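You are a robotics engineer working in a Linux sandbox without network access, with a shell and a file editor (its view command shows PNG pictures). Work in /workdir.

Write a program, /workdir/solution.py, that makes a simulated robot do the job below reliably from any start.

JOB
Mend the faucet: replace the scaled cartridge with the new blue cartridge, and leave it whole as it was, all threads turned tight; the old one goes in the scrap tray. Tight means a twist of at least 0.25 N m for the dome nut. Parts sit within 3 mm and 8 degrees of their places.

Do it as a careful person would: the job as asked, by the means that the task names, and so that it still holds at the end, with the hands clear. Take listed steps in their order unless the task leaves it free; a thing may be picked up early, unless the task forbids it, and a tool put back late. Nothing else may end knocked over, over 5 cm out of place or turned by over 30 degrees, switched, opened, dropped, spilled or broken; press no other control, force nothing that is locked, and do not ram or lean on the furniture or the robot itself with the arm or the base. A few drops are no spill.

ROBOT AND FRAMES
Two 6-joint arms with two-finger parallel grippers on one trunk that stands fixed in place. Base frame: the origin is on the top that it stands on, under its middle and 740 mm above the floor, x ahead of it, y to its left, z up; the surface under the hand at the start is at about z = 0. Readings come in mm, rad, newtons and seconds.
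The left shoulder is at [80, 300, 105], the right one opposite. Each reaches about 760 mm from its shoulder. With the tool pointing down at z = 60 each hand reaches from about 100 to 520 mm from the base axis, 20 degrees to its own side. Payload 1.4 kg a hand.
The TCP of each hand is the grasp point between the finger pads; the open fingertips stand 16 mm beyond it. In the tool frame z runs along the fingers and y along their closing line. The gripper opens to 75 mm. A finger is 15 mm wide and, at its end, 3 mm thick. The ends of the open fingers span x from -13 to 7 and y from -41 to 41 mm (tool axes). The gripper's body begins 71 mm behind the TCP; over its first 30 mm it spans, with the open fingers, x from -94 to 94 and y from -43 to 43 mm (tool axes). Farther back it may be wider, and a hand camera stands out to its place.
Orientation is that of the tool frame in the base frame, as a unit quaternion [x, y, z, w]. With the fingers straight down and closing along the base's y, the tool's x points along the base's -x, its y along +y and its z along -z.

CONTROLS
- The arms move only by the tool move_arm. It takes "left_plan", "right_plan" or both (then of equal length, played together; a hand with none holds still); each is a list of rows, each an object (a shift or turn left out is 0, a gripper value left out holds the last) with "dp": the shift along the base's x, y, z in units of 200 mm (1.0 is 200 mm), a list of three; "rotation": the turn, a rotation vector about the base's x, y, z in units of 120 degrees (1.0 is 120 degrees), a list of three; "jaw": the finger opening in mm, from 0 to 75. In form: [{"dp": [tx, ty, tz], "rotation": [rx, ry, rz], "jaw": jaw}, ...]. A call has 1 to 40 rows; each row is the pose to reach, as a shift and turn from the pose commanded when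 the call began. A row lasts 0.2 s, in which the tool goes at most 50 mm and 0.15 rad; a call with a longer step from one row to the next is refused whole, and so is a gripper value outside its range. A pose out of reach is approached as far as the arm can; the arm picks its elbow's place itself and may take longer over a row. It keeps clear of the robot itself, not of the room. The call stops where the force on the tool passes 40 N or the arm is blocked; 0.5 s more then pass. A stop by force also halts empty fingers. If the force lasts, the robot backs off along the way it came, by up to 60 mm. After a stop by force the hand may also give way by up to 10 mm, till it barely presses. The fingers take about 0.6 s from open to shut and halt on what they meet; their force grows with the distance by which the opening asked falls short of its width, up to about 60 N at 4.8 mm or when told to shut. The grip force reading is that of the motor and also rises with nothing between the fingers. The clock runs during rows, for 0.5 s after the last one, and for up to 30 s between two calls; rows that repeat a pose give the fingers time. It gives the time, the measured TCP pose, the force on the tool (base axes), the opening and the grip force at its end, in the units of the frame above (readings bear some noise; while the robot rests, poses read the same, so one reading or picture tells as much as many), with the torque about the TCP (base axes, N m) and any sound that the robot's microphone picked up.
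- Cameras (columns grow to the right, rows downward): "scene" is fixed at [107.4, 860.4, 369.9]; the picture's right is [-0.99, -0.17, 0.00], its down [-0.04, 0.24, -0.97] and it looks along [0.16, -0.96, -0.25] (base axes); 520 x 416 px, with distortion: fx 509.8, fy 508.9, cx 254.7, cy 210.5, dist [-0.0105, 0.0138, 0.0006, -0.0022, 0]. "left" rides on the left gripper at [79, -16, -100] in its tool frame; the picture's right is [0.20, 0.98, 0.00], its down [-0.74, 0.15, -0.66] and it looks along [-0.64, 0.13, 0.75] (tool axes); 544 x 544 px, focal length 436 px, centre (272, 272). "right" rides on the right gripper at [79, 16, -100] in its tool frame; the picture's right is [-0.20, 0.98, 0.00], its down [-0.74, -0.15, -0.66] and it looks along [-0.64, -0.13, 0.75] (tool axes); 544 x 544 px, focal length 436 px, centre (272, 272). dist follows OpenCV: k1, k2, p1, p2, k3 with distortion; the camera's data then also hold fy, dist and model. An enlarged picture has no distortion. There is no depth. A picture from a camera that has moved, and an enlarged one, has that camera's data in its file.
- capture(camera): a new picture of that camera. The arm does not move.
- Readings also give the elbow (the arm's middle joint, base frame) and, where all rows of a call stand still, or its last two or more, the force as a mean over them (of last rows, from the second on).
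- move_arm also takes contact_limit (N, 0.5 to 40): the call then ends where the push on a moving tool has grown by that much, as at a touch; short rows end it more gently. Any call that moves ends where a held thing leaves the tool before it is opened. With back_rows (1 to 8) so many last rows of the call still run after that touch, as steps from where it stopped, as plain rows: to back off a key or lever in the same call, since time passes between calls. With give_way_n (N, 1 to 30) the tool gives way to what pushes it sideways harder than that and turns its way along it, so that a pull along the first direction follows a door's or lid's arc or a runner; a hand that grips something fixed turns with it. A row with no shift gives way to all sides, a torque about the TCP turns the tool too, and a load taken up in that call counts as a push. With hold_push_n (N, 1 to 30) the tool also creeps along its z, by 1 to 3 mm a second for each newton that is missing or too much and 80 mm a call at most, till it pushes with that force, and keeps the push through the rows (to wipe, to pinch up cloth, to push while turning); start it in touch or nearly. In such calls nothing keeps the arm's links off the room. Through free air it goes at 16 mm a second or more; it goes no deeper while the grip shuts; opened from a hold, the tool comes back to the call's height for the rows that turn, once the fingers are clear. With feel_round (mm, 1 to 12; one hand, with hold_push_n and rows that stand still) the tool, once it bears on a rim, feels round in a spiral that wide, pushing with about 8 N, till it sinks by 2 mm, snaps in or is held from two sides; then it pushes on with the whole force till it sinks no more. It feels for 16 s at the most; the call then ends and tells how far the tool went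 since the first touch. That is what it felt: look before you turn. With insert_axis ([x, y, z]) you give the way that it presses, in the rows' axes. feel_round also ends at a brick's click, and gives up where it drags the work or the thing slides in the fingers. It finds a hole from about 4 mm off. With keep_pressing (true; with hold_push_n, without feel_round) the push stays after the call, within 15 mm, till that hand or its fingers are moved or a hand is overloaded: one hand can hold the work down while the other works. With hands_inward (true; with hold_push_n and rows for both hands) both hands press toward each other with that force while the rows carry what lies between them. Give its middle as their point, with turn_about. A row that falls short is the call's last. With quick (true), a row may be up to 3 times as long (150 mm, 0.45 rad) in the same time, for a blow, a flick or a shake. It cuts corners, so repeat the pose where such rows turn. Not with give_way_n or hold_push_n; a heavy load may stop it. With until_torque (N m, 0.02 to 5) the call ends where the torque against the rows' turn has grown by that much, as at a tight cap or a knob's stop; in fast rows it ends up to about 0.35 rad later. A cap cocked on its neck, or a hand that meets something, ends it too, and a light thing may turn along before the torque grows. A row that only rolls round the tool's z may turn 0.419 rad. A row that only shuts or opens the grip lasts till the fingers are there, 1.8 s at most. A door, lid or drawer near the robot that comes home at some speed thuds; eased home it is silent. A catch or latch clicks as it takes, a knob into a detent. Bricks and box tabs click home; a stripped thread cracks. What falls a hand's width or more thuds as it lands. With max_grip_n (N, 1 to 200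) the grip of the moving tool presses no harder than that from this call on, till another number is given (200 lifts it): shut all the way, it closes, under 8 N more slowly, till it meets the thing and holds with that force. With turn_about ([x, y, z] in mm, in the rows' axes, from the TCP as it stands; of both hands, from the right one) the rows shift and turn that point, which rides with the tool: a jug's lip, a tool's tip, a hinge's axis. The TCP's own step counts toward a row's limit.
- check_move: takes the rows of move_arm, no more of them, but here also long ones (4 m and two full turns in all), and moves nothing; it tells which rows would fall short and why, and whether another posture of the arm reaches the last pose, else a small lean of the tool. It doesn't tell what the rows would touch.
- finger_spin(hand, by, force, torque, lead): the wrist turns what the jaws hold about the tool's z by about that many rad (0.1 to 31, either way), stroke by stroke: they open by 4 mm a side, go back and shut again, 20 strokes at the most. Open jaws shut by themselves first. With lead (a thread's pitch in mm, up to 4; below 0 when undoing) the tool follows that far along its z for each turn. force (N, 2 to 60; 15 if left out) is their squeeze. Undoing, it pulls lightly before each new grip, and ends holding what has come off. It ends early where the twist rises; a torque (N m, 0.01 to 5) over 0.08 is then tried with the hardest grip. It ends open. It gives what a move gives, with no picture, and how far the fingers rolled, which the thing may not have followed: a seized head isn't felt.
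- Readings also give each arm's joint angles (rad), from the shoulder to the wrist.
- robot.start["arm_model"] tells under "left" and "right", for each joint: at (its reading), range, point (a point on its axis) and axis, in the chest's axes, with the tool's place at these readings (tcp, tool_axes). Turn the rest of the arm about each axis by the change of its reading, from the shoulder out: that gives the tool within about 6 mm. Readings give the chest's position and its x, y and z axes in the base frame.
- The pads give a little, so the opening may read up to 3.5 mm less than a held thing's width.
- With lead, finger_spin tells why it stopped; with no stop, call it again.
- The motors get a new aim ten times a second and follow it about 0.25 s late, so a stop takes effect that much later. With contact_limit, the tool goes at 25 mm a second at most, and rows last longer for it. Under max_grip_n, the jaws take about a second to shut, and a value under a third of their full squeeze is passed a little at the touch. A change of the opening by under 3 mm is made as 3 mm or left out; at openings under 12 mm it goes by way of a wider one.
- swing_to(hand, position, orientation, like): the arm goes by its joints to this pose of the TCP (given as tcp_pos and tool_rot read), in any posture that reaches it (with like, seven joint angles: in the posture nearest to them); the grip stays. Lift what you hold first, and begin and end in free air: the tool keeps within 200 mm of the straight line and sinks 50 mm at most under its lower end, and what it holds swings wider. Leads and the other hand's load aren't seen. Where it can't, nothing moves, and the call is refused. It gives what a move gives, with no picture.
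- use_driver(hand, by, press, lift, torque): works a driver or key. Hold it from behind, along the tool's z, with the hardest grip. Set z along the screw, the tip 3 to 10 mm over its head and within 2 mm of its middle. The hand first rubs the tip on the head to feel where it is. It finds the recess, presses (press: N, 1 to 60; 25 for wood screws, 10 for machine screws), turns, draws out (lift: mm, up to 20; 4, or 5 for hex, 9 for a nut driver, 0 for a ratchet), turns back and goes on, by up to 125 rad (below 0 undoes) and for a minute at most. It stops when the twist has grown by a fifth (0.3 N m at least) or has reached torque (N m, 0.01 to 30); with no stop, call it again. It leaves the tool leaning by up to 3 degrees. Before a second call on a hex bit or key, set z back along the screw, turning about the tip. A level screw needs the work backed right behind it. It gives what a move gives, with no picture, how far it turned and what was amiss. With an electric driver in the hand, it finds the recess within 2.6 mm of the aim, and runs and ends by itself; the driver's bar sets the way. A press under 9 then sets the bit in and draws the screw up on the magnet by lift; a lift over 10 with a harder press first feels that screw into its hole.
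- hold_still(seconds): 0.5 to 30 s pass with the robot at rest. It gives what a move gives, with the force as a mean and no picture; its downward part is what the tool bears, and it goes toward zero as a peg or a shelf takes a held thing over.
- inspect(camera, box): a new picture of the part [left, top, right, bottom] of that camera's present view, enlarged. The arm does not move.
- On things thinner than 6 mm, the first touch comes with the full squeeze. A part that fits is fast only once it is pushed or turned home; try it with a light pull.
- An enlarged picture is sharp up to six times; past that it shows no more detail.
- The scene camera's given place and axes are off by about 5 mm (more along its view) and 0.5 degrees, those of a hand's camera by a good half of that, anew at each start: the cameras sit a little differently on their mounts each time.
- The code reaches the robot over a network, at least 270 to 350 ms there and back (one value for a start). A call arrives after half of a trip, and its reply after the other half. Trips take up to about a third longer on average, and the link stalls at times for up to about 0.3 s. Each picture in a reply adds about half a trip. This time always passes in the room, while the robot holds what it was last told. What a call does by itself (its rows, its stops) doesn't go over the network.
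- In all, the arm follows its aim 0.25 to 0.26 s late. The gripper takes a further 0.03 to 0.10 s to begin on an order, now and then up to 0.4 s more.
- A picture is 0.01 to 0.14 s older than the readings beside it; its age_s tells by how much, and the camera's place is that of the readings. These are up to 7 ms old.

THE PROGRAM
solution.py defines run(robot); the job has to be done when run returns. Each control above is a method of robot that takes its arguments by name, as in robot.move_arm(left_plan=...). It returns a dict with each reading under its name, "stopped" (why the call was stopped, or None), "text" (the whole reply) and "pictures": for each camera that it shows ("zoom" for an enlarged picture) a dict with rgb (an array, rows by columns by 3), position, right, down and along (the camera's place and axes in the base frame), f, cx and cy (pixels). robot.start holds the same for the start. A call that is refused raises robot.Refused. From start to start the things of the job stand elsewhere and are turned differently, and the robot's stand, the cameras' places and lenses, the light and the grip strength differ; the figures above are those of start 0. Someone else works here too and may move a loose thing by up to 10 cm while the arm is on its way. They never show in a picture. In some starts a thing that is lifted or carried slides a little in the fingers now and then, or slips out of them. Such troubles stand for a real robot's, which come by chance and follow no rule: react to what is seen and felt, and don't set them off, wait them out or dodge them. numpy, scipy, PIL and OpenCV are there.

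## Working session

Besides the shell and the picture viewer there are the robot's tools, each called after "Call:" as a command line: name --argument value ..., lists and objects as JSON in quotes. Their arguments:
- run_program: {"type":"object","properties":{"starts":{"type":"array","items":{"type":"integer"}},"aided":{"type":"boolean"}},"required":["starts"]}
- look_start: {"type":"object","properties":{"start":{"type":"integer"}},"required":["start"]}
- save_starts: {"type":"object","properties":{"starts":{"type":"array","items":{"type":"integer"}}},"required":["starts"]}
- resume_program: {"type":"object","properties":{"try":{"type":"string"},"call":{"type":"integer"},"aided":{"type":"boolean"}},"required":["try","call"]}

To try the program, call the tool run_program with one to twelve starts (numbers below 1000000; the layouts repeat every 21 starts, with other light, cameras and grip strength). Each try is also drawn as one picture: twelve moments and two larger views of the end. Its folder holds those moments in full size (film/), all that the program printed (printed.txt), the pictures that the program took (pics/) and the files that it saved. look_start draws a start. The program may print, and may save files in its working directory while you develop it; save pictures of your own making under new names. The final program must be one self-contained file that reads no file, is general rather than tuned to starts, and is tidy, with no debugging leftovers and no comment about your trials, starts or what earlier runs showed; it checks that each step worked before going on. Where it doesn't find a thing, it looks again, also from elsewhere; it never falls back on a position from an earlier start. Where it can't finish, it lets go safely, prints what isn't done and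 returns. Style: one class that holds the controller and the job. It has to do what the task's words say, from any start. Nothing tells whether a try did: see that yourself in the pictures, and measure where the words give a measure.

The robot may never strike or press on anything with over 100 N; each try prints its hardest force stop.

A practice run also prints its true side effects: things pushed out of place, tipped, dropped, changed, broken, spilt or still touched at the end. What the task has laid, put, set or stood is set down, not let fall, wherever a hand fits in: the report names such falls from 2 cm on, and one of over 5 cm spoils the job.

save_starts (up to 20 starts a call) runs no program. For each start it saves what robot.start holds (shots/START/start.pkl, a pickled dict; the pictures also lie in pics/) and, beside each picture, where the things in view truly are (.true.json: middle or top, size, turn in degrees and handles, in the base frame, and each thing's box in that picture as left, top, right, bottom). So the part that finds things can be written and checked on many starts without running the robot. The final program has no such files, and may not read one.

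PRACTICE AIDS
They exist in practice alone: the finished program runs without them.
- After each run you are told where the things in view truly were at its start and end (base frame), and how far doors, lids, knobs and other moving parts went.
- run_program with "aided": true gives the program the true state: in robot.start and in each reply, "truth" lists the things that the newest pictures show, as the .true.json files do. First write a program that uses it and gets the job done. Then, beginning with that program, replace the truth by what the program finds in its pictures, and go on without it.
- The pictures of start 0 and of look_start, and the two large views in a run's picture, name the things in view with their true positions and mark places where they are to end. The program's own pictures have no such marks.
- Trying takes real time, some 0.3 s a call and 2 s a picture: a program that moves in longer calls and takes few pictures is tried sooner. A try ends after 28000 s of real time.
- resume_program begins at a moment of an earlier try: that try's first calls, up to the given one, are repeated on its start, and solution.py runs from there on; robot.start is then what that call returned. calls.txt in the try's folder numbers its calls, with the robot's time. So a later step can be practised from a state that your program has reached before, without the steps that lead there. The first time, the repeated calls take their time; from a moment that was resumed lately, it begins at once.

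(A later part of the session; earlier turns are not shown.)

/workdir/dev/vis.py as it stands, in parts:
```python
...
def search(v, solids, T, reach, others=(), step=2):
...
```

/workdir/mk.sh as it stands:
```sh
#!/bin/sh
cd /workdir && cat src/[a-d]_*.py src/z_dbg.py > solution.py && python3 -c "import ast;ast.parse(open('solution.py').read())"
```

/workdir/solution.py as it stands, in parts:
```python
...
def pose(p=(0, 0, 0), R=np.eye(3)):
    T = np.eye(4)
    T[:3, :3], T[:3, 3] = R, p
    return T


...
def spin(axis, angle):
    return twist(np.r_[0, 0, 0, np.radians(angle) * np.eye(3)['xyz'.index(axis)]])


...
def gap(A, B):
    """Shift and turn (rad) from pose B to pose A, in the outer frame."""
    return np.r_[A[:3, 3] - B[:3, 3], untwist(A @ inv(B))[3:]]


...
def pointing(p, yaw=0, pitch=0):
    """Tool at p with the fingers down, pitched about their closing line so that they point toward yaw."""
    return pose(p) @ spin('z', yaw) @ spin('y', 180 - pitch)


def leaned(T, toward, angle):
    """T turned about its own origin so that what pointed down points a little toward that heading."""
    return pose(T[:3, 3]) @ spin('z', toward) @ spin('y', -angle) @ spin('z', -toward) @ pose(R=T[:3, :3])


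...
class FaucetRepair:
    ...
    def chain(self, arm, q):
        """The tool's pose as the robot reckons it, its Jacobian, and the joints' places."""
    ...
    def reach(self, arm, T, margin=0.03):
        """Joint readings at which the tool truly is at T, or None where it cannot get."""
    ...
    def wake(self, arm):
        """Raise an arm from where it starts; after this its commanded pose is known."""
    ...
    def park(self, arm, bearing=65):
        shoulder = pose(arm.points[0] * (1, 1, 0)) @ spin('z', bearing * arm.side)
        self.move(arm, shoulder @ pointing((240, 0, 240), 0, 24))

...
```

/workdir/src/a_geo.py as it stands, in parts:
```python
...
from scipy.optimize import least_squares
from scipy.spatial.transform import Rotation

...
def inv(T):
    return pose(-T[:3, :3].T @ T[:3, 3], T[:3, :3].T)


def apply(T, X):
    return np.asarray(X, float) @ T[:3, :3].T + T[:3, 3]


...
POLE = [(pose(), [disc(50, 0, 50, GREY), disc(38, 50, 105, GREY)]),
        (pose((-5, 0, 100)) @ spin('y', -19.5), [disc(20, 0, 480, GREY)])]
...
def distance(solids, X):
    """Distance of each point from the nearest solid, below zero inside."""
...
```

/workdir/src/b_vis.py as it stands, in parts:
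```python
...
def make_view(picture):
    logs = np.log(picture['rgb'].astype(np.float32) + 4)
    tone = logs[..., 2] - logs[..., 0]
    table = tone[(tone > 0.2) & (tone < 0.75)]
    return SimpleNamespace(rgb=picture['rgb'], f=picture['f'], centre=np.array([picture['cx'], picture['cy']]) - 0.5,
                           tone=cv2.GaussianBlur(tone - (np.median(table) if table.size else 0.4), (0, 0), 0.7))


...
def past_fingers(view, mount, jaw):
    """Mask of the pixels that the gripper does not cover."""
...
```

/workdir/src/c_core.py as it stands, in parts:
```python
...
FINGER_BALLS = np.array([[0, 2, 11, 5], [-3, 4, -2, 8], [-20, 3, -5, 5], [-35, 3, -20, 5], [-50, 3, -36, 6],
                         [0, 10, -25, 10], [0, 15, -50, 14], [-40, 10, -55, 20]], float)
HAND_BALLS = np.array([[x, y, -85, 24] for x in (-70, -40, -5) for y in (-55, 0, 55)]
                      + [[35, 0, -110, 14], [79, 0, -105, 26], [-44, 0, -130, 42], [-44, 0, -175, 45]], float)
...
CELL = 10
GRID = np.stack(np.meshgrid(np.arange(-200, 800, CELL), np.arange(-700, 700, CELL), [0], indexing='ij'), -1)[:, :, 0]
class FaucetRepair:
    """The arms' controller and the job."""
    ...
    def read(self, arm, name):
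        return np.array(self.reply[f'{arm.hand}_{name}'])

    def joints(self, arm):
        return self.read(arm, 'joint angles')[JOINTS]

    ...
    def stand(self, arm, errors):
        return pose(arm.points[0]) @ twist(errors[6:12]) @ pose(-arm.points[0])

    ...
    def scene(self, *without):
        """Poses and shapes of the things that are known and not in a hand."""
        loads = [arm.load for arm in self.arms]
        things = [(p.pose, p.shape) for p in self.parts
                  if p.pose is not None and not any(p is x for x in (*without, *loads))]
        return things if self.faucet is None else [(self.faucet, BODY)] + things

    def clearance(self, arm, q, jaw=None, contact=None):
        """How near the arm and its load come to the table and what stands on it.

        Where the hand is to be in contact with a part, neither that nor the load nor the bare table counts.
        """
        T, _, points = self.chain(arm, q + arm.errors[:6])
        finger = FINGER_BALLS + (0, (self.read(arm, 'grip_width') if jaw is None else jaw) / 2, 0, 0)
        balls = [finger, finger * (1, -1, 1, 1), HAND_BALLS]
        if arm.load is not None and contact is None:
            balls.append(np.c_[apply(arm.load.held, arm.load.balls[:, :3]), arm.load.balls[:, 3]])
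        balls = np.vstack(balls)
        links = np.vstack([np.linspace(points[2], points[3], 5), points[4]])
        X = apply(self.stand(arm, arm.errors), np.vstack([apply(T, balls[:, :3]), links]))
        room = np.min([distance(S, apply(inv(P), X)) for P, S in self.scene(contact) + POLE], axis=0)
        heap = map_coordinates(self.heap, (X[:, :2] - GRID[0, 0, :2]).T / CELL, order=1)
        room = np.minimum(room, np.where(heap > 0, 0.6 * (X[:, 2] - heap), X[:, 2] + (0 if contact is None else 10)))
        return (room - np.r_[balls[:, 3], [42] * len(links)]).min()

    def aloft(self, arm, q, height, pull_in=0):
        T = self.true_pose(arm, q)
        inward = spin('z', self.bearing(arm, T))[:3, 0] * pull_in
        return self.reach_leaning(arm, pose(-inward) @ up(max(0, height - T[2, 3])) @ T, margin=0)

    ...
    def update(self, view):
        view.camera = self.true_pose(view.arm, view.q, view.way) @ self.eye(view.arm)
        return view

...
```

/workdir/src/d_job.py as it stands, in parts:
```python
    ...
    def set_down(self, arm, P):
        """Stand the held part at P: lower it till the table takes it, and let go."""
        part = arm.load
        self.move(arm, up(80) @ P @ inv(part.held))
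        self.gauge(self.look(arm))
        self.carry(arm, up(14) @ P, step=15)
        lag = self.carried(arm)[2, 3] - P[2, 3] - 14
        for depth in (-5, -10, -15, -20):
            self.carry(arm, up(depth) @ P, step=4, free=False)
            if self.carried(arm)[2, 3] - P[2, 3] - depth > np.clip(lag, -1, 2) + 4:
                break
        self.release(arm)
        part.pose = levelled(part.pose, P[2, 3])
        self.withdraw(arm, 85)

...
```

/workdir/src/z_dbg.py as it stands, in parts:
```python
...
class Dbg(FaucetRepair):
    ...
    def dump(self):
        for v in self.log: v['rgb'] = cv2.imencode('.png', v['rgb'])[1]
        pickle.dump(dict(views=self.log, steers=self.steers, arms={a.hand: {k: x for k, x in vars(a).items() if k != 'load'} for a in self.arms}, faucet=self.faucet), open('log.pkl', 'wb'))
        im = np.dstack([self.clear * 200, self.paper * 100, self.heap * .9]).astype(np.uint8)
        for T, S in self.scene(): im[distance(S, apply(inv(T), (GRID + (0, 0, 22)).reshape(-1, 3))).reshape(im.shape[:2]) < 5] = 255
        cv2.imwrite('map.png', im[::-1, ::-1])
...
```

```bash
cd /workdir && cat runs/020_start21/dbg.txt | cut -c1-230
```

```text
> survey 0 t=0.0
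  sight 6 l True 411 0.75 [ 11.2 -14.   17.9  -3.8  -2.9   0.2]
  sight 9 l True 329 0.66 [ 2.6 -6.5  2.7  0.5 -0.2 -1.7]
  sight 11 l True 340 0.73 [ 2.   2.8 -4.4  0.3  1.   1. ]
  sight 13 l True 272 0.61 [-0.   0.2 -0.1  0.3 -0.   0.1]
  sight 15 l True 302 0.67 [ 3.1  0.9  1.6 -0.1 -0.2  0.4]
  spot 19 new cartridge True [(201, 0.76, 0.16)] (array([214.7, 296.5,  -0.7]), 'err [-1.9  3.1 -0.7] yaw 1 tilt 0/0')
  spot 21 scrap tray False [(2, 0.01, 0.27), (0, 0.0, 0.27), (0, 0.0, 0.29)] 
  spot 25 scrap tray True [(282, 0.82, 0.1)] (array([ 329.8, -127.4,   -5.2]), 'err [ 7.7 -5.5 -5.2] yaw 180 tilt 0/0')
> remove_lever 31 t=64.1
> room_for 31 t=64.1 lever
> take_from_seat 33 t=66.5 lever
  sight 35 l True 193 0.74 [-1.3  0.3  0.4  0.  -0.2 -0.1]
  sight 37 l True 128 0.55 [-0.6  0.  -0.4 -0.1 -0.  -0.1]
    settle 0 [0.3 0.2 3.7] 37 l tool [-13.7   0.1 152.7] yaw -180 tilt 159.6 F [-0.7 -1.5  1.4] tz 0.03 w 66.0 g 0.0
   ! 39 ['heard: pop'] [(43.6, 60.6), (0.0, 47.1)]
    go 39 l load [ -2.1   0.4 157.9] yaw 0 tilt 0.4 F [-0.9  2.7 -4. ] tz -0.03 w 43.6 g 60.6 | true [ -2.    2.  156.5] yaw 0 tilt 1 {'push': 0} lag5 9
> set_down 40 t=81.9
  gauge 42 lever 136 0.88 [-1.2 -0.3  0.5  0.1 -1.  -0.2] err [ 1.3 -3.5  2.2] yaw -0 tilt 1/0
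    go 44 l load [ 97.  200.1   0.8] yaw 0 tilt 0.3 F [-0.6 -0.2  6.3] tz -0.01 w 43.6 g 60.3 | true [ 96.  202.    0.5] yaw 0 tilt 1  lag5 -3
    go 45 l load [ 96.9 200.1   0.6] yaw 0 tilt 0.3 F [-1.4 -0.2  8. ] tz 0.06 w 43.6 g 60.2 | true [ 96.  202.    0.5] yaw 0 tilt 1  lag5 -5
> remove_nut 48 t=97.1
> room_for 48 t=97.1 dome nut
> unscrew 50 t=103.4
  sight 54 l True 238 0.53 [-1.1  0.7  0.7  0.4 -0.1  0.2]
    go 55 l tool [ -0.6  -2.5 114. ] yaw -129 tilt 179.6 F [ 1.8 -1.1 -0.5] tz -0.03 w 68.8 g 0.0 | true [ 0.  0. 95.] yaw 0 tilt 0  lag5 24
  sight 56 l False 156 0.42 [-0.8 -0.6  0.6 -0.6 -0.  -0.2]
    go 57 l tool [  3.1  -0.2 115.6] yaw 48 tilt 179.6 F [ 1.2 -2.   1.5] tz 0.06 w 68.8 g 0.0 | true [ 0.  0. 95.] yaw 0 tilt 0  lag5 -23
  sight 58 l True 205 0.50 [ 0.2 -1.5  1.5 -0.2  0.  -0. ]
    settle 0 [ 1.6 -0.6 -2.4] 58 l tool [  2.9   0.9 114.6] yaw 48 tilt 179.5 F [ 1.2 -2.   1.5] tz 0.06 w 68.8 g 0.0 | true [ 0.  0. 95.] yaw 0 tilt 0
    go 60 l tool [ -1.4  -3.5 114.6] yaw -130 tilt 179.3 F [-1.7  1.3 -0.1] tz -0.04 w 47.6 g 59.1 | true [ 0.  0. 96.] yaw -177 tilt 0 {'until_torque': 2} lag5 43
    go 62 l tool [  3.    0.3 114.3] yaw 48 tilt 179.4 F [ 2.3 -2.1  0.4] tz 0.01 w 67.6 g 0.1 | true [ 0.  0. 96.] yaw -177 tilt 0  lag5 -21
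    settle 0 [ 1.6 -1.2 -3.5] 62 l tool [  3.    0.3 114.3] yaw 48 tilt 179.4 F [ 2.3 -2.1  0.4] tz 0.01 w 67.6 g 0.1 | true [ 0.  0. 96.] yaw -177 tilt 0
    go 64 l tool [ -1.2  -3.3 115.3] yaw -130 tilt 179.3 F [-0.3  0.1  0.7] tz -0.07 w 47.6 g 59.6 | true [ 0.  0. 97.] yaw 5 tilt 0 {'until_torque': 2} lag5 49
    go 66 l tool [  3.3   1.4 115.3] yaw 48 tilt 179.6 F [ 2.1 -2.   1.1] tz 0.07 w 67.6 g 0.0 | true [ 0.  0. 97.] yaw 6 tilt 0  lag5 -17
    settle 0 [ 2.  -0.1 -3.2] 66 l tool [  3.3   1.4 115.3] yaw 48 tilt 179.6 F [ 2.1 -2.   1.1] tz 0.07 w 67.6 g 0.0 | true [ 0.  0. 97.] yaw 6 tilt 0
    go 68 l tool [ -1.6  -3.9 115.9] yaw -130 tilt 179.3 F [-0.8  1.7 -0.6] tz -0.08 w 47.6 g 58.7 | true [ 0.  0. 98.] yaw -173 tilt 0 {'until_torque': 2} lag5 40
    go 70 l tool [  2.6   1.3 117.2] yaw 48 tilt 179.4 F [ 2.6 -1.2  0.6] tz 0.03 w 67.6 g 0.0 | true [ 0.  0. 98.] yaw -173 tilt 0  lag5 -19
    settle 0 [ 1.2 -0.2 -2. ] 70 l tool [  2.6   1.3 117.2] yaw 48 tilt 179.4 F [ 2.6 -1.2  0.6] tz 0.03 w 67.6 g 0.0 | true [ 0.  0. 98.] yaw -173 tilt 0
    go 72 l tool [ -1.1  -3.4 117.6] yaw -130 tilt 179.1 F [-0.9  2.   0.1] tz -0.03 w 47.6 g 58.0 | true [ 0.  0. 98.] yaw 6 tilt 0 {'until_torque': 2} lag5 49
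    go 74 l tool [  2.9   0.4 118.3] yaw 48 tilt 179.6 F [ 1.5 -0.9  1.8] tz 0.03 w 67.6 g 0.0 | true [ 0.  0. 98.] yaw 7 tilt 0  lag5 -23
    settle 0 [ 1.5 -1.1 -1.7] 74 l tool [  2.9   0.4 118.3] yaw 48 tilt 179.6 F [ 1.5 -0.9  1.8] tz 0.03 w 67.6 g 0.0 | true [ 0.  0. 98.] yaw 7 tilt 0
    go 76 l tool [ -1.3  -3.4 118.6] yaw -130 tilt 179.7 F [-1.2  1.1 -0.5] tz -0.02 w 47.6 g 58.0 | true [ 0.  0. 99.] yaw -174 tilt 0 {'until_torque': 2} lag5 43
    go 77 l tool [ -2.3  -2.6 118.6] yaw -133 tilt 179.6 F [-2.8 -0.5  0.6] tz 0.04 w 47.6 g 58.1 | true [ 0.  0. 99.] yaw -176 tilt 0  lag5 -26
    go 78 l tool [ -2.8  -2.7 119.5] yaw -133 tilt 179.3 F [-4.5  2.8 -5.2] tz 0.03 w 47.6 g 58.3 | true [ 0.  0. 99.] yaw -177 tilt 0  lag5 1
    go 79 l tool [ -1.8  -3.4 119.3] yaw -133 tilt 179.5 F [ 1.1 -0.2  2.5] tz -0.03 w 47.6 g 58.3 | true [ 0.  0. 99.] yaw -177 tilt 0  lag5 8
    go 81 l tool [  2.7   0.3 118.8] yaw 48 tilt 179.4 F [ 2.  -1.5  0.5] tz 0.02 w 67.6 g 0.0 | true [ 0.  0. 99.] yaw -177 tilt 0  lag5 -21
    settle 0 [ 1.3 -1.2 -2. ] 81 l tool [  2.7   0.3 118.8] yaw 48 tilt 179.4 F [ 2.  -1.5  0.5] tz 0.02 w 67.6 g 0.0 | true [ 0.  0. 99.] yaw -177 tilt 0
    go 83 l tool [ -1.1  -2.9 119.3] yaw -130 tilt 179.5 F [0.2 0.3 0.3] tz -0.07 w 47.6 g 59.5 | true [  0.   0. 100.] yaw 5 tilt 0 {'until_torque': 2} lag5 40
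    go 84 l tool [ -1.5  -1.5 122. ] yaw -133 tilt 179.7 F [-2.1 -0.6 -1.4] tz 0.02 w 47.6 g 60.0 | true [  0.   1. 103.] yaw 2 tilt 1  lag5 -17
    go 85 l tool [ -3.   -1.2 131.6] yaw -133 tilt 179.4 F [-2.   0.3 -2.5] tz -0.03 w 47.6 g 59.5 | true [ -1.   1. 113.] yaw 2 tilt 0  lag5 -1
> set_down 88 t=235.1
  gauge 90 dome nut 149 0.87 [-1.3 -0.3 -1.4 -0.  -1.1  0. ] err [-1.3 -1.5  0.1] yaw 45 tilt 2/1
    go 92 l load [-138.   -92.1   -0.4] yaw -71 tilt 0.8 F [ 0.  -1.3  6.2] tz 0.01 w 47.6 g 59.3 | true [-139.  -89.    0.] yaw -116 tilt 0  lag5 -17
    go 93 l load [-138.2  -91.6   -1.1] yaw -71 tilt 0.7 F [ 0.  -1.7 10.2] tz 0.02 w 47.6 g 60.2 | true [-139.  -89.    0.] yaw -116 tilt 0  lag5 -17
> scrap_old 96 t=254.4
> take_from_seat 96 t=254.4 old cartridge
  sight 98 l True 208 0.71 [-0.3  0.8  0.3 -0.   0.1  0.1]
  sight 100 l True 202 0.65 [-1.2 -0.3  0.7 -0.1  0.1 -0.1]
    settle 1 [ 0.7 -1.1  0.8] 102 l tool [ -3.3  -1.1 142.8] yaw -180 tilt 161.9 F [ 2.  -2.5  0.6] tz -0.02 w 39.6 g 0.0
    go 104 l load [ -1.6  -0.4 117.2] yaw 0 tilt 0.1 F [-2.8  1.1 -3.1] tz 0.03 w 8.0 g 60.5 | true [ -1.5   1.  118. ] yaw 0 tilt 0 {'push': 0} lag5 -7
> locate 105 t=271.6 scrap tray
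  spot 107 scrap tray True [(252, 0.77, 0.13)] (array([ 321.3, -123.1,   -1. ]), 'err [-0.8 -1.1 -1. ] yaw 180 tilt 0/0')
> set_down 107 t=278.0
  gauge 109 old cartridge 142 0.95 [-0.8 -0.2 -1.1 -0.1  0.3 -0.1] err [ 1.1 -5.   8. ] yaw -0 tilt 1/1
    go 111 l load [  21.6 -225.     6.8] yaw -58 tilt 0.6 F [ 1.5 -3.   5.3] tz -0.01 w 8.0 g 59.6 | true [  20.8 -222.3    4. ] yaw -59 tilt 1  lag5 -10
> insert_new 114 t=293.0
> fetch 114 t=293.0 new cartridge
> locate 114 t=293.0 new cartridge
  spot 116 new cartridge True [(223, 0.86, 0.08)] (array([215.8, 295.6,  -0.1]), 'err [-0.8  2.2 -0.1] yaw 2 tilt 0/0')
> pick_up 116 t=301.3 new cartridge
  spot 118 new cartridge True [(223, 0.84, 0.06)] (array([217.5, 294.8,  -1.1]), 'err [ 0.9  1.5 -1.1] yaw -0 tilt 0/0')
  spot 120 new cartridge True [(219, 0.81, 0.07)] (array([217.8, 295. ,  -0.2]), 'err [ 1.2  1.7 -0.2] yaw -0 tilt 0/0')
    settle 8 [-11.2  -0.1  31.3] 137 l tool [-94.9 195.   95.1] yaw -179 tilt 163.9 F [-0.4 -0.9  1. ] tz 0.04 w 40.0 g 0.0
X pick_up 138: LookupError('the fingers did not get hold of the new cartridge')
Traceback (most recent call last):
  File "solution.py", line 1294, in run
    j.work(); print('END', j.n, j.reply['t'])
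    ~~~~~~^^
  File "solution.py", line 1206, in work
    step()
    ~~~~^^
  File "solution.py", line 1280, in f
    try: return getattr(FaucetRepair, name)(self, *a, **k)
                ~~~~~~~~~~~~~~~~~~~~~~~~~~~^^^^^^^^^^^^^^^
  File "solution.py", line 1166, in insert_new
    arm = self.fetch(part, 40)
  File "solution.py", line 1280, in f
    try: return getattr(FaucetRepair, name)(self, *a, **k)
                ~~~~~~~~~~~~~~~~~~~~~~~~~~~^^^^^^^^^^^^^^^
  File "solution.py", line 1137, in fetch
    self.pick_up(choice[0], part, choice[1])
    ~~~~~~~~~~~~^^^^^^^^^^^^^^^^^^^^^^^^^^^^
  File "solution.py", line 1280, in f
    try: return getattr(FaucetRepair, name)(self, *a, **k)
                ~~~~~~~~~~~~~~~~~~~~~~~~~~~^^^^^^^^^^^^^^^
  File "solution.py", line 995, in pick_up
    self.seize(arm, part, grip)
    ~~~~~~~~~~^^^^^^^^^^^^^^^^^
  File "solution.py", line 961, in seize
    raise LookupError(f'the fingers did not get hold of the {part.name}')
LookupError: the fingers did not get hold of the new cartridge
```

```bash
cd /workdir && sed -n 116,126p runs/020_start21/calls.txt | cut -c1-400; ls runs/020_start21 runs/020_start21/film; wc -l solution.py
```

```text
116 301.6 s capture
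117 306.7 s move_arm
118 307.0 s capture
119 309.6 s move_arm
120 310.0 s capture
121 311.4 s move_arm
122 312.6 s move_arm
123 314.3 s move_arm
124 315.5 s move_arm
125 317.2 s move_arm
126 318.4 s move_arm
runs/020_start21:
calls.txt
dbg.txt
film
film.png
log.pkl
map.png
pics
printed.txt
solution.py

runs/020_start21/film:
00_0s.png
01_18s.png
02_42s.png
03_64s.png
04_86s.png
05_109s.png
06_144s.png
07_170s.png
08_208s.png
09_245s.png
10_293s.png
11_336s.png
1298 solution.py
```

View /workdir/runs/020_start21/film.png

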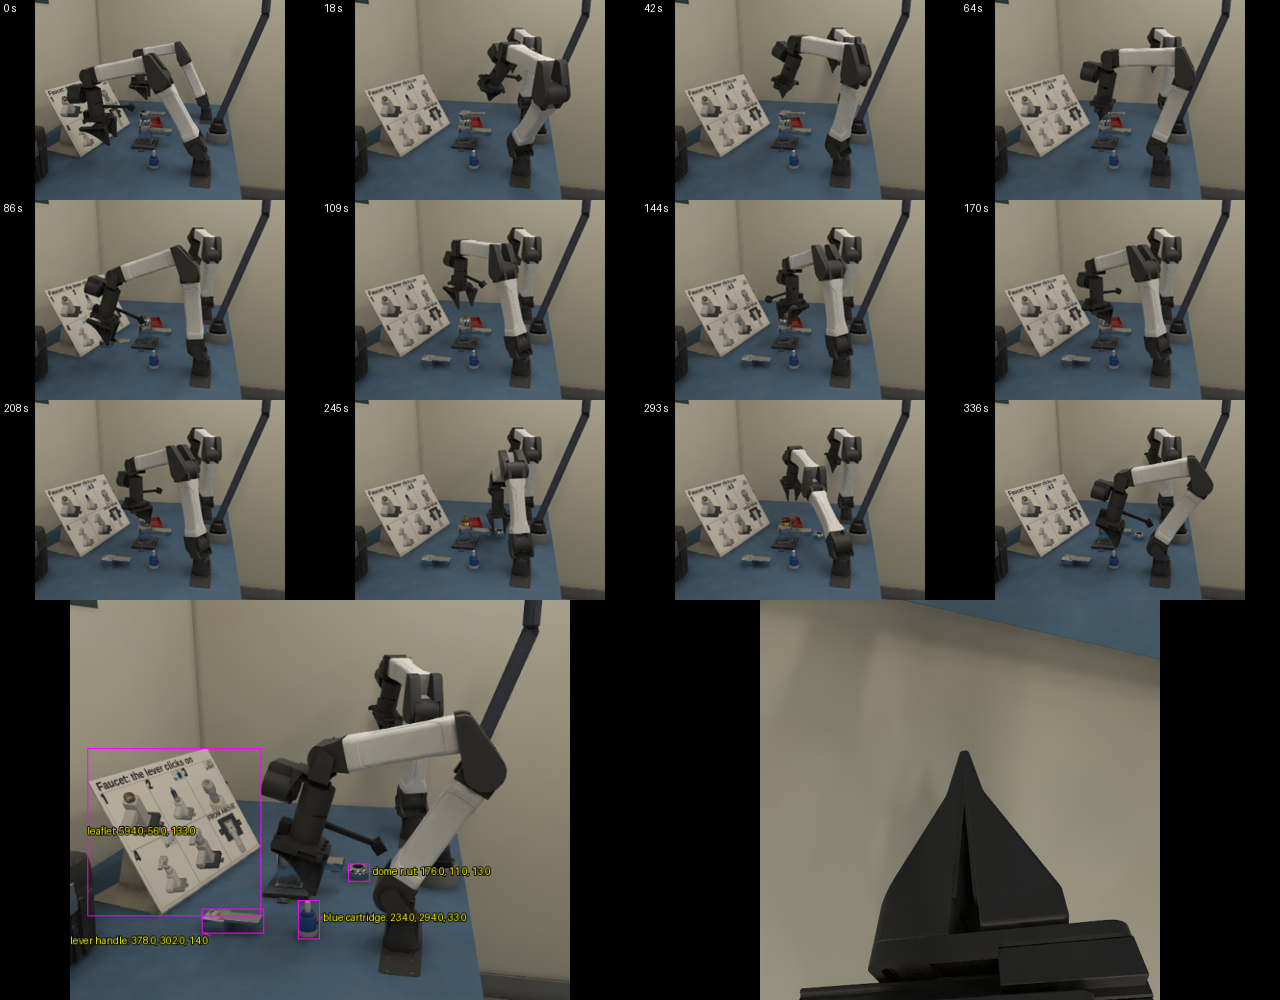

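```bash
cd /workdir && cat > dev/e10.py <<'E'
def run(robot):
    j = Dbg(robot)
    for a in j.arms: j.wake(a)
    j.park(j.arms[1])
    a = j.arms[0]; rng = np.random.default_rng(0); out = []
    origin = j.chain(a, a.aim)[0]
    def check(q):
        g = gap(j.chain(a, q)[0], origin)
        return robot.check_move(left_plan=[dict(dp=list(g[:3] / 200), rotation=list(np.degrees(g[3:]) / 120))])
    r = check(j.reach(a, pointing((211, 295, 64), 0, 18))); print({k: v for k, v in r.items() if k != 'pictures'})
    r = check(j.reach(a, pointing((311, 295, 64), 0, 18))); print({k: v for k, v in r.items() if k != 'pictures'})
    while len(out) < 500:
        b = rng.uniform(-100, 70); rad = rng.uniform(90, 260)
        T = pose((60, 300, 0)) @ spin('z', b) @ leaned(pointing((rad, 0, rng.uniform(20, 260)), rng.uniform(-115, 115), rng.uniform(0, 34)), 0, rng.uniform(0, 20))
        q = j.reach(a, T)
        if q is not None: out.append((q, check(q)['text']))
    pickle.dump((out, {k: x for k, x in vars(a).items()}), open('chk.pkl', 'wb'))
E
cat src/[a-d]_*.py src/z_dbg.py dev/e10.py > solution.py
```

```text
(no output)
```

Call:
run_program --starts '[21]' --aided true

```text
start 21: the program ran to its end; ended at 190 s after 507 calls; force stops 0; side effects: none; picture: runs/021_start21/film.png
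truly, at the start (base frame, mm): blue cartridge middle [234.0, 294.0, 33.0], turned -89.0 degrees; dome nut middle [315.0, 100.0, 108.0], turned -90.0 degrees; lever handle middle [282.0, 100.0, 138.0], turned -90.0 degrees; scrap tray middle [338.0, -122.0, 15.0], turned -71.0 degrees; leaflet middle [594.0, 56.0, 133.0], turned -101.0 degrees; pen pot middle [710.0, -450.0, 49.0], turned -90.0 degrees; tool box lid middle [699.0, 590.0, 167.0], turned to -0.0 degrees (shut 0.0, open 105.0); tool box middle [700.0, 590.0, 62.0], turned -90.0 degrees
truly, at the end (base frame, mm): blue cartridge middle [234.0, 294.0, 33.0], turned -89.0 degrees; dome nut middle [315.0, 100.0, 108.0], turned -90.0 degrees; lever handle middle [282.0, 100.0, 138.0], turned -90.0 degrees; leaflet middle [594.0, 56.0, 133.0], turned -101.0 degrees
truly, parts that move: tool box lid turns from 0 (shut) to 105 (open) degrees: -0 at the start, -0 to -0 on the way, -0 at the end
{'stopped': None, 'text': "left hand would fall short: row 1 (row 1: the arm would meet the robot's body; short by 34.0 mm and 0.035 rad; no clear posture reaches the last pose from here; it does with the tool turned by [0.0, 0.262, 0.0] rad about the base axes)", 'left hand would fall short': "row 1 (row 1: the arm would meet the robot's body; short by 34.0 mm and 0.035 rad; no clear posture reaches the last pose from here; it does with the tool turned by [0.0, 0.262, 0.0] rad about the base axes)", 'truth': [{'name': 'blue cartridge', 'centre': [234.0, 294.0, 33.0], 'size': [35.0, 38.0, 66.0], 'yaw': -89.0, 'tilt': 0, 'foot_top_z': [0.0, 66.0]}, {'name': 'dome nut', 'centre': [315.0, 100.0, 108.0], 'size': [50.0, 50.0, 26.0], 'yaw': -90.0, 'tilt': 0, 'foot_top_z': [95.0, 121.0]}, {'name': 'lever handle', 'centre':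 [282.0, 100.0, 138.0], 'size': [44.0, 110.0, 27.0], 'yaw': -90.0, 'tilt': 0, 'foot_top_z': [125.0, 152.0]}, {'name': 'leaflet', 'centre': [594.0, 56.0, 133.0], 'size': [420.0, 193.0, 265.0], 'yaw': -101.0, 'tilt': 0, 'foot_top_z': [0.0, 265.0]}]}
{'stopped': None, 'text': 'every row is in reach', 'every row is in reach': '', 'truth': [{'name': 'blue cartridge', 'centre': [234.0, 294.0, 33.0], 'size': [35.0, 38.0, 66.0], 'yaw': -89.0, 'tilt': 0, 'foot_top_z': [0.0, 66.0]}, {'name': 'dome nut', 'centre': [315.0, 100.0, 108.0], 'size': [50.0, 50.0, 26.0], 'yaw': -90.0, 'tilt': 0, 'foot_top_z': [95.0, 121.0]}, {'name': 'lever handle', 'centre': [282.0, 100.0, 138.0], 'size': [44.0, 110.0, 27.0], 'yaw': -90.0, 'tilt': 0, 'foot_top_z': [125.0, 152.0]}, {'name': 'leaflet', 'centre': [594.0, 56.0, 133.0], 'size': [420.0, 193.0, 265.0], 'yaw': -101.0, 'tilt': 0, 'foot_top_z': [0.0, 265.0]}]}
```

```bash
cd /workdir && cat > dev/off.py <<'E'
"""offline helpers: from off import *"""
import sys, glob, pickle, os
_src = ''.join(open(f).read() for f in sorted(glob.glob('/workdir/src/[a-d]_*.py')))
exec(compile(_src, 'sol', 'exec'))
np.set_printoptions(precision=1, suppress=True, linewidth=200)
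def show(A, B): return gap(A, B) * [1, 1, 1, 57.3, 57.3, 57.3]
class Fake:
    def __init__(s, n=0): s.start = pickle.load(open(f'/workdir/shots/{n}/start.pkl', 'rb'))
def job(n=0): return FaucetRepair(Fake(n))
def load(run):
    d = glob.glob(f'/workdir/runs/{run}*')[0]; L = pickle.load(open(d + '/log.pkl', 'rb')); j = job(); j.faucet = L['faucet']
    for a in j.arms: vars(a).update(L['arms'][a.hand])
    return j, L
def view_of(j, L, n):
    r = next(v for v in L['views'] if v['n'] == n); arm = j.arms[r['hand'] == 'right']
    v = make_view(dict(rgb=cv2.imdecode(r['rgb'], 1), f=r['f'], cx=r['centre'][0] + .5, cy=r['centre'][1] + .5))
    v.free = past_fingers(v, arm.mount, r['jaw']); v.arm, v.q, v.way, v.camera, v.rec = arm, r['q'], r['way'], r['camera'], r
    j.faucet = r['faucet']
    for p in j.parts: p.pose, p.seated = r['parts'][p.name]
    for a in j.arms: a.load = None
    if r['load']: arm.load = next(p for p in j.parts if p.name == r['load'][0]); arm.load.held = r['load'][1]
    return v
E
cat > dev/t10.py <<'E'
from off import *
import re
out, a = pickle.load(open(glob.glob('/workdir/runs/021*')[0] + '/chk.pkl', 'rb'))
j = job(); arm = SimpleNamespace(**a)
rows = []
def seg(p, a, b):
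    t = np.clip((p - a) @ (b - a) / ((b - a) @ (b - a)), 0, 1); return np.linalg.norm(p - a - t * (b - a))
from collections import Counter
print(Counter(re.sub(r'[-\d.]+', '', t)[:90] for q, t in out))
for q, t in out:
    T, _, P = j.chain(arm, q); cam = apply(T, (79, -16, -105))
    m = re.search(r'short by ([\d.]+) mm', t)
    base = P[0] * (1, 1, 0)
    hb = apply(T, HAND_BALLS[:9, :3]); 
    pole = min(distance(S, apply(inv(Q), np.vstack([cam, hb, T[:3, 3]]))).min() for Q, S in POLE)
    rows.append((float(m.group(1)) if m else 0, seg(cam, P[1], P[2]), seg(cam, base, base + (0, 0, 105)), min(seg(h, P[1], P[2]) for h in hb), min(seg(h, base, base + (0, 0, 105)) for h in hb), seg(T[:3, 3], base, base + (0, 0, 105)), seg(cam, P[2], P[3]), pole, T[2, 3], cam[2]))
rows = np.array(rows); bad = rows[:, 0] > 0
print(bad.sum())
k = np.minimum(rows[:, 1], rows[:, 2])
for r in rows[np.argsort(k)]:
    if (min(r[1], r[2]) > 62 and r[0] > 0) or (min(r[1], r[2]) < 82 and r[0] == 0): print(r.round(0))
E
cd dev && python3 t10.py
```

```text
Counter({'every row is in reach': 429, "left hand would fall short: row  (row : the arm would meet the robot's body; short by  mm ": 65, 'left hand would fall short: row  (row : joint  at its end ( is at the shoulder); short by ': 6})
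71
[  0.  55.  96. 119. 135. 116. 140. 302. 116. 200.]
[  0.  59.  89. 124. 138. 125. 148. 145. 124. 191.]
[  0.  59. 114. 125. 141. 103. 124. 275. 149. 217.]
[  0.  61.  72. 125. 139. 165. 177. 308. 110. 147.]
[ 82.  62.  82. 147. 167. 205. 183. 337.  53. 102.]
[ 77.  62.  78. 136. 156. 204. 183. 165.  49.  84.]
[171.  70.  63.  49.  58. 111. 188. 130.  28.  69.]
[ 21.  63.  77. 138. 151. 161. 165. 148. 140. 174.]
[  0.  63.  73.  90. 103. 123. 167. 251.  91. 152.]
[ 16.  63.  82. 149. 168. 191. 178. 170.  69. 135.]
[ 77.  64.  80. 110. 128. 180. 185. 111.  62. 118.]
[  0.  64.  69.  79.  87. 104. 176. 215.  98. 142.]
[123.  65.  71.  42.  57. 118. 189. 304.  41. 100.]
[ 68.  65.  69.  55.  66. 100. 167. 174.  68. 131.]
[  0.  65.  85. 110. 123. 119. 158. 291. 144. 183.]
[  6.  66.  71.  62.  74.  98. 170. 219.  63. 136.]
[  0.  66.  73. 135. 147. 164. 172. 191. 164. 168.]
[ 11.  66.  71.  49.  64. 110. 173. 165.  58. 133.]
[  0.  66. 102. 136. 153. 136. 147. 282. 116. 200.]
[  0.  67.  79.  99. 118. 131. 175. 284.  35. 131.]
[ 20.  67.  87. 151. 171. 193. 183. 291.  28. 103.]
[  0.  67.  88. 144. 158. 158. 159. 204. 139. 187.]
[  0.  68.  82. 117. 134. 150. 174. 117.  60. 143.]
[  0.  70.  87. 137. 155. 162. 168. 310.  86. 163.]
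[100.  71.  79.  44.  61. 128. 190. 308.  50. 104.]
[ 27.  71.  81.  75.  85. 103. 168. 281. 111. 161.]
[  0.  71.  96. 116. 129. 115. 153. 224. 117. 189.]
[  0.  72.  83. 102. 114. 140. 174. 192. 116. 165.]
[  0.  73. 117. 109. 126. 108. 133. 188. 141. 215.]
[  0.  74.  94.  96. 109. 126. 157. 281. 115. 182.]
[  0.  75. 123. 148. 166. 135. 132. 304. 159. 228.]
[  0.  75.  89.  61.  74. 120. 203. 259. 113. 136.]
[  0.  76. 122. 149. 165. 133. 131. 213. 185. 225.]
[ 15.  76.  86.  47.  61. 100. 166. 160.  61. 150.]
[  0.  76.  96. 157. 175. 183. 169. 245.  90. 166.]
[  0.  77.  96. 145. 160. 161. 164. 102. 124. 184.]
[  0.  77.  86.  87. 102. 133. 179. 229.  70. 142.]
[  0.  78. 104. 123. 136. 116. 150. 166. 145. 199.]
[  0.  78.  96. 129. 148. 184. 182. 354.  32. 116.]
[  0.  79. 104. 146. 158. 144. 150. 267. 167. 206.]
[  0.  79. 109. 154. 172. 162. 155.  97. 115. 196.]
[  0.  80.  94. 101. 120. 175. 184. 292.  25.  99.]
[  0.  80.  94. 154. 168. 194. 176. 344. 129. 168.]
[ 15.  81.  91.  44.  55.  95. 158. 195.  72. 151.]
[  0.  81. 104. 133. 148. 142. 158. 302. 123. 194.]
[  0.  81. 103. 157. 172. 177. 162. 112. 132. 191.]
[  0.  82.  99. 124. 142. 170. 172. 179.  72. 157.]
[ 46.  84.  88.  28.  28.  91. 199. 172.  34.  83.]
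[ 12.  95. 110.  36.  46. 113. 206. 189.  66. 106.]
[ 24.  98. 101.  26.  42. 105. 179. 184.  50. 130.]
[ 25.  99. 112.  22.  33. 112. 203. 188.  55. 103.]
[109. 100. 106.  40.  53. 123. 204. 115.  24.  65.]
[125. 101. 115.   7.  25.  97. 204. 148.  41.  89.]
[ 49. 102. 110.  25.  41.  96. 191. 300.  38. 117.]
[ 10. 104. 121.  34.  46. 114. 207. 184.  66. 103.]
[ 30. 107. 113. 120. 138. 214. 191.  83.  49.  55.]
[ 15. 113. 126.  28.  46. 108. 199. 252.  43. 112.]
[ 10. 119. 125.  39.  49. 109. 188. 198.  82. 155.]
[ 27. 130. 149. 210. 230. 254. 184.  -4.  23.  95.]
[ 10. 131. 150. 216. 235. 258. 180.  11.  91. 154.]
[  5. 135. 171. 219. 246. 240. 163.  -8.  88. 184.]
[ 50. 148. 162.  15.  31.  91. 190. 115.  28. 121.]
[217. 164. 181.  57.  75. 135. 197.  91.  36. 111.]
[198. 187. 202. 107. 126. 201. 182.  37.  23. 125.]
[244. 226. 244. 153. 178. 215. 196.  75. 127. 203.]
[295. 239. 258. 153. 172. 246. 206.  40.  56.  97.]
[216. 284. 319. 172. 213. 240. 181.  76. 210. 320.]
```

```bash
cd /workdir && python3 - <<'E'
s=open('/workdir/src/c_core.py').read()
old=s[s.index("    def clearance("):s.index("    def aloft(")]
new='''    def skeleton(self, arm, q):
        """Points along an arm: its foot and upper arm, then its forearm and wrist; and the tool's pose."""
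        T, _, (_, shoulder, elbow, wrist, hand, _) = self.chain(arm, q)
        foot = np.linspace(arm.points[0] * (1, 1, 0), shoulder, 3)
        return np.vstack([foot, np.linspace(shoulder, elbow, 9)]), np.vstack([np.linspace(elbow, wrist, 5), hand]), T

    def clearance(self, arm, q, jaw=None, contact=None):
        """How near the arm and its load come to the robot, the table and what stands on it.

        Where the hand is to be in contact with a part, neither that nor the load nor the bare table counts.
        """
        upper, fore, T = self.skeleton(arm, q + arm.errors[:6])
        finger = FINGER_BALLS + (0, (self.read(arm, 'grip_width') if jaw is None else jaw) / 2, 0, 0)
        balls = [finger, finger * (1, -1, 1, 1), HAND_BALLS]
        if arm.load is not None and contact is None:
            balls.append(np.c_[apply(arm.load.held, arm.load.balls[:, :3]), arm.load.balls[:, 3]])
        balls = np.vstack(balls)
        radii, X = np.r_[balls[:, 3], [42] * len(fore)], np.vstack([apply(T, balls[:, :3]), fore])
        other = self.arms[arm is self.arms[0]]
        *links, hand = self.skeleton(other, self.joints(other))
        body = min((cdist(X, np.vstack([*links, apply(hand, HAND_BALLS[:, :3])])).min(1) - radii).min(),
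                   (cdist(X[:len(balls)], upper).min(1) - balls[:, 3]).min())
        X = apply(self.stand(arm, arm.errors), X)
        room = np.min([distance(S, apply(inv(P), X)) for P, S in self.scene(contact) + POLE], axis=0)
        heap = map_coordinates(self.heap, (X[:, :2] - GRID[0, 0, :2]).T / CELL, order=1)
        room = np.minimum(room, np.where(heap > 0, 0.6 * (X[:, 2] - heap), X[:, 2] + (0 if contact is None else 10)))
        return min((room - radii).min(), 3 * (body - 47))

'''
s=s.replace(old,new)
open('/workdir/src/c_core.py','w').write(s)
s=open('/workdir/src/a_geo.py').read()
s=s.replace("from scipy.spatial.transform","from scipy.spatial.distance import cdist\nfrom scipy.spatial.transform")
open('/workdir/src/a_geo.py','w').write(s)
s=open('/workdir/src/d_job.py').read()
s=s.replace("> np.clip(lag, -1, 2) + 4:","> np.clip(lag, -1, 2) + 3:")
open('/workdir/src/d_job.py','w').write(s)
E
./mk.sh
```

```text
(no output)
```

Call:
run_program --starts '[21]' --aided true

```text
start 21: the program ran to its end; ended at 581 s after 272 calls; force stops 0; side effects: none; picture: runs/022_start21/film.png
truly, at the start (base frame, mm): blue cartridge middle [234.0, 294.0, 33.0], turned -89.0 degrees; dome nut middle [315.0, 100.0, 108.0], turned -90.0 degrees; lever handle middle [282.0, 100.0, 138.0], turned -90.0 degrees; scrap tray middle [338.0, -122.0, 15.0], turned -71.0 degrees; leaflet middle [594.0, 56.0, 133.0], turned -101.0 degrees; pen pot middle [710.0, -450.0, 49.0], turned -90.0 degrees; tool box lid middle [699.0, 590.0, 167.0], turned to -0.0 degrees (shut 0.0, open 105.0); tool box middle [700.0, 590.0, 62.0], turned -90.0 degrees
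truly, at the end (base frame, mm): blue cartridge middle [313.0, 100.0, 111.0], turned -90.0 degrees; dome nut middle [180.0, 12.0, 13.0], turned -26.0 degrees; lever handle middle [379.0, 303.0, 14.0], turned -90.0 degrees; scaled cartridge middle [339.0, -123.0, 37.0], turned -149.0 degrees; scrap tray middle [338.0, -122.0, 15.0], turned -71.0 degrees; leaflet middle [594.0, 56.0, 133.0], turned -101.0 degrees
truly, parts that move: tool box lid turns from 0 (shut) to 105 (open) degrees: -0 at the start, -0 to -0 on the way, -0 at the end
FAILED 272 LookupError('the dome nut is not where it was')
```

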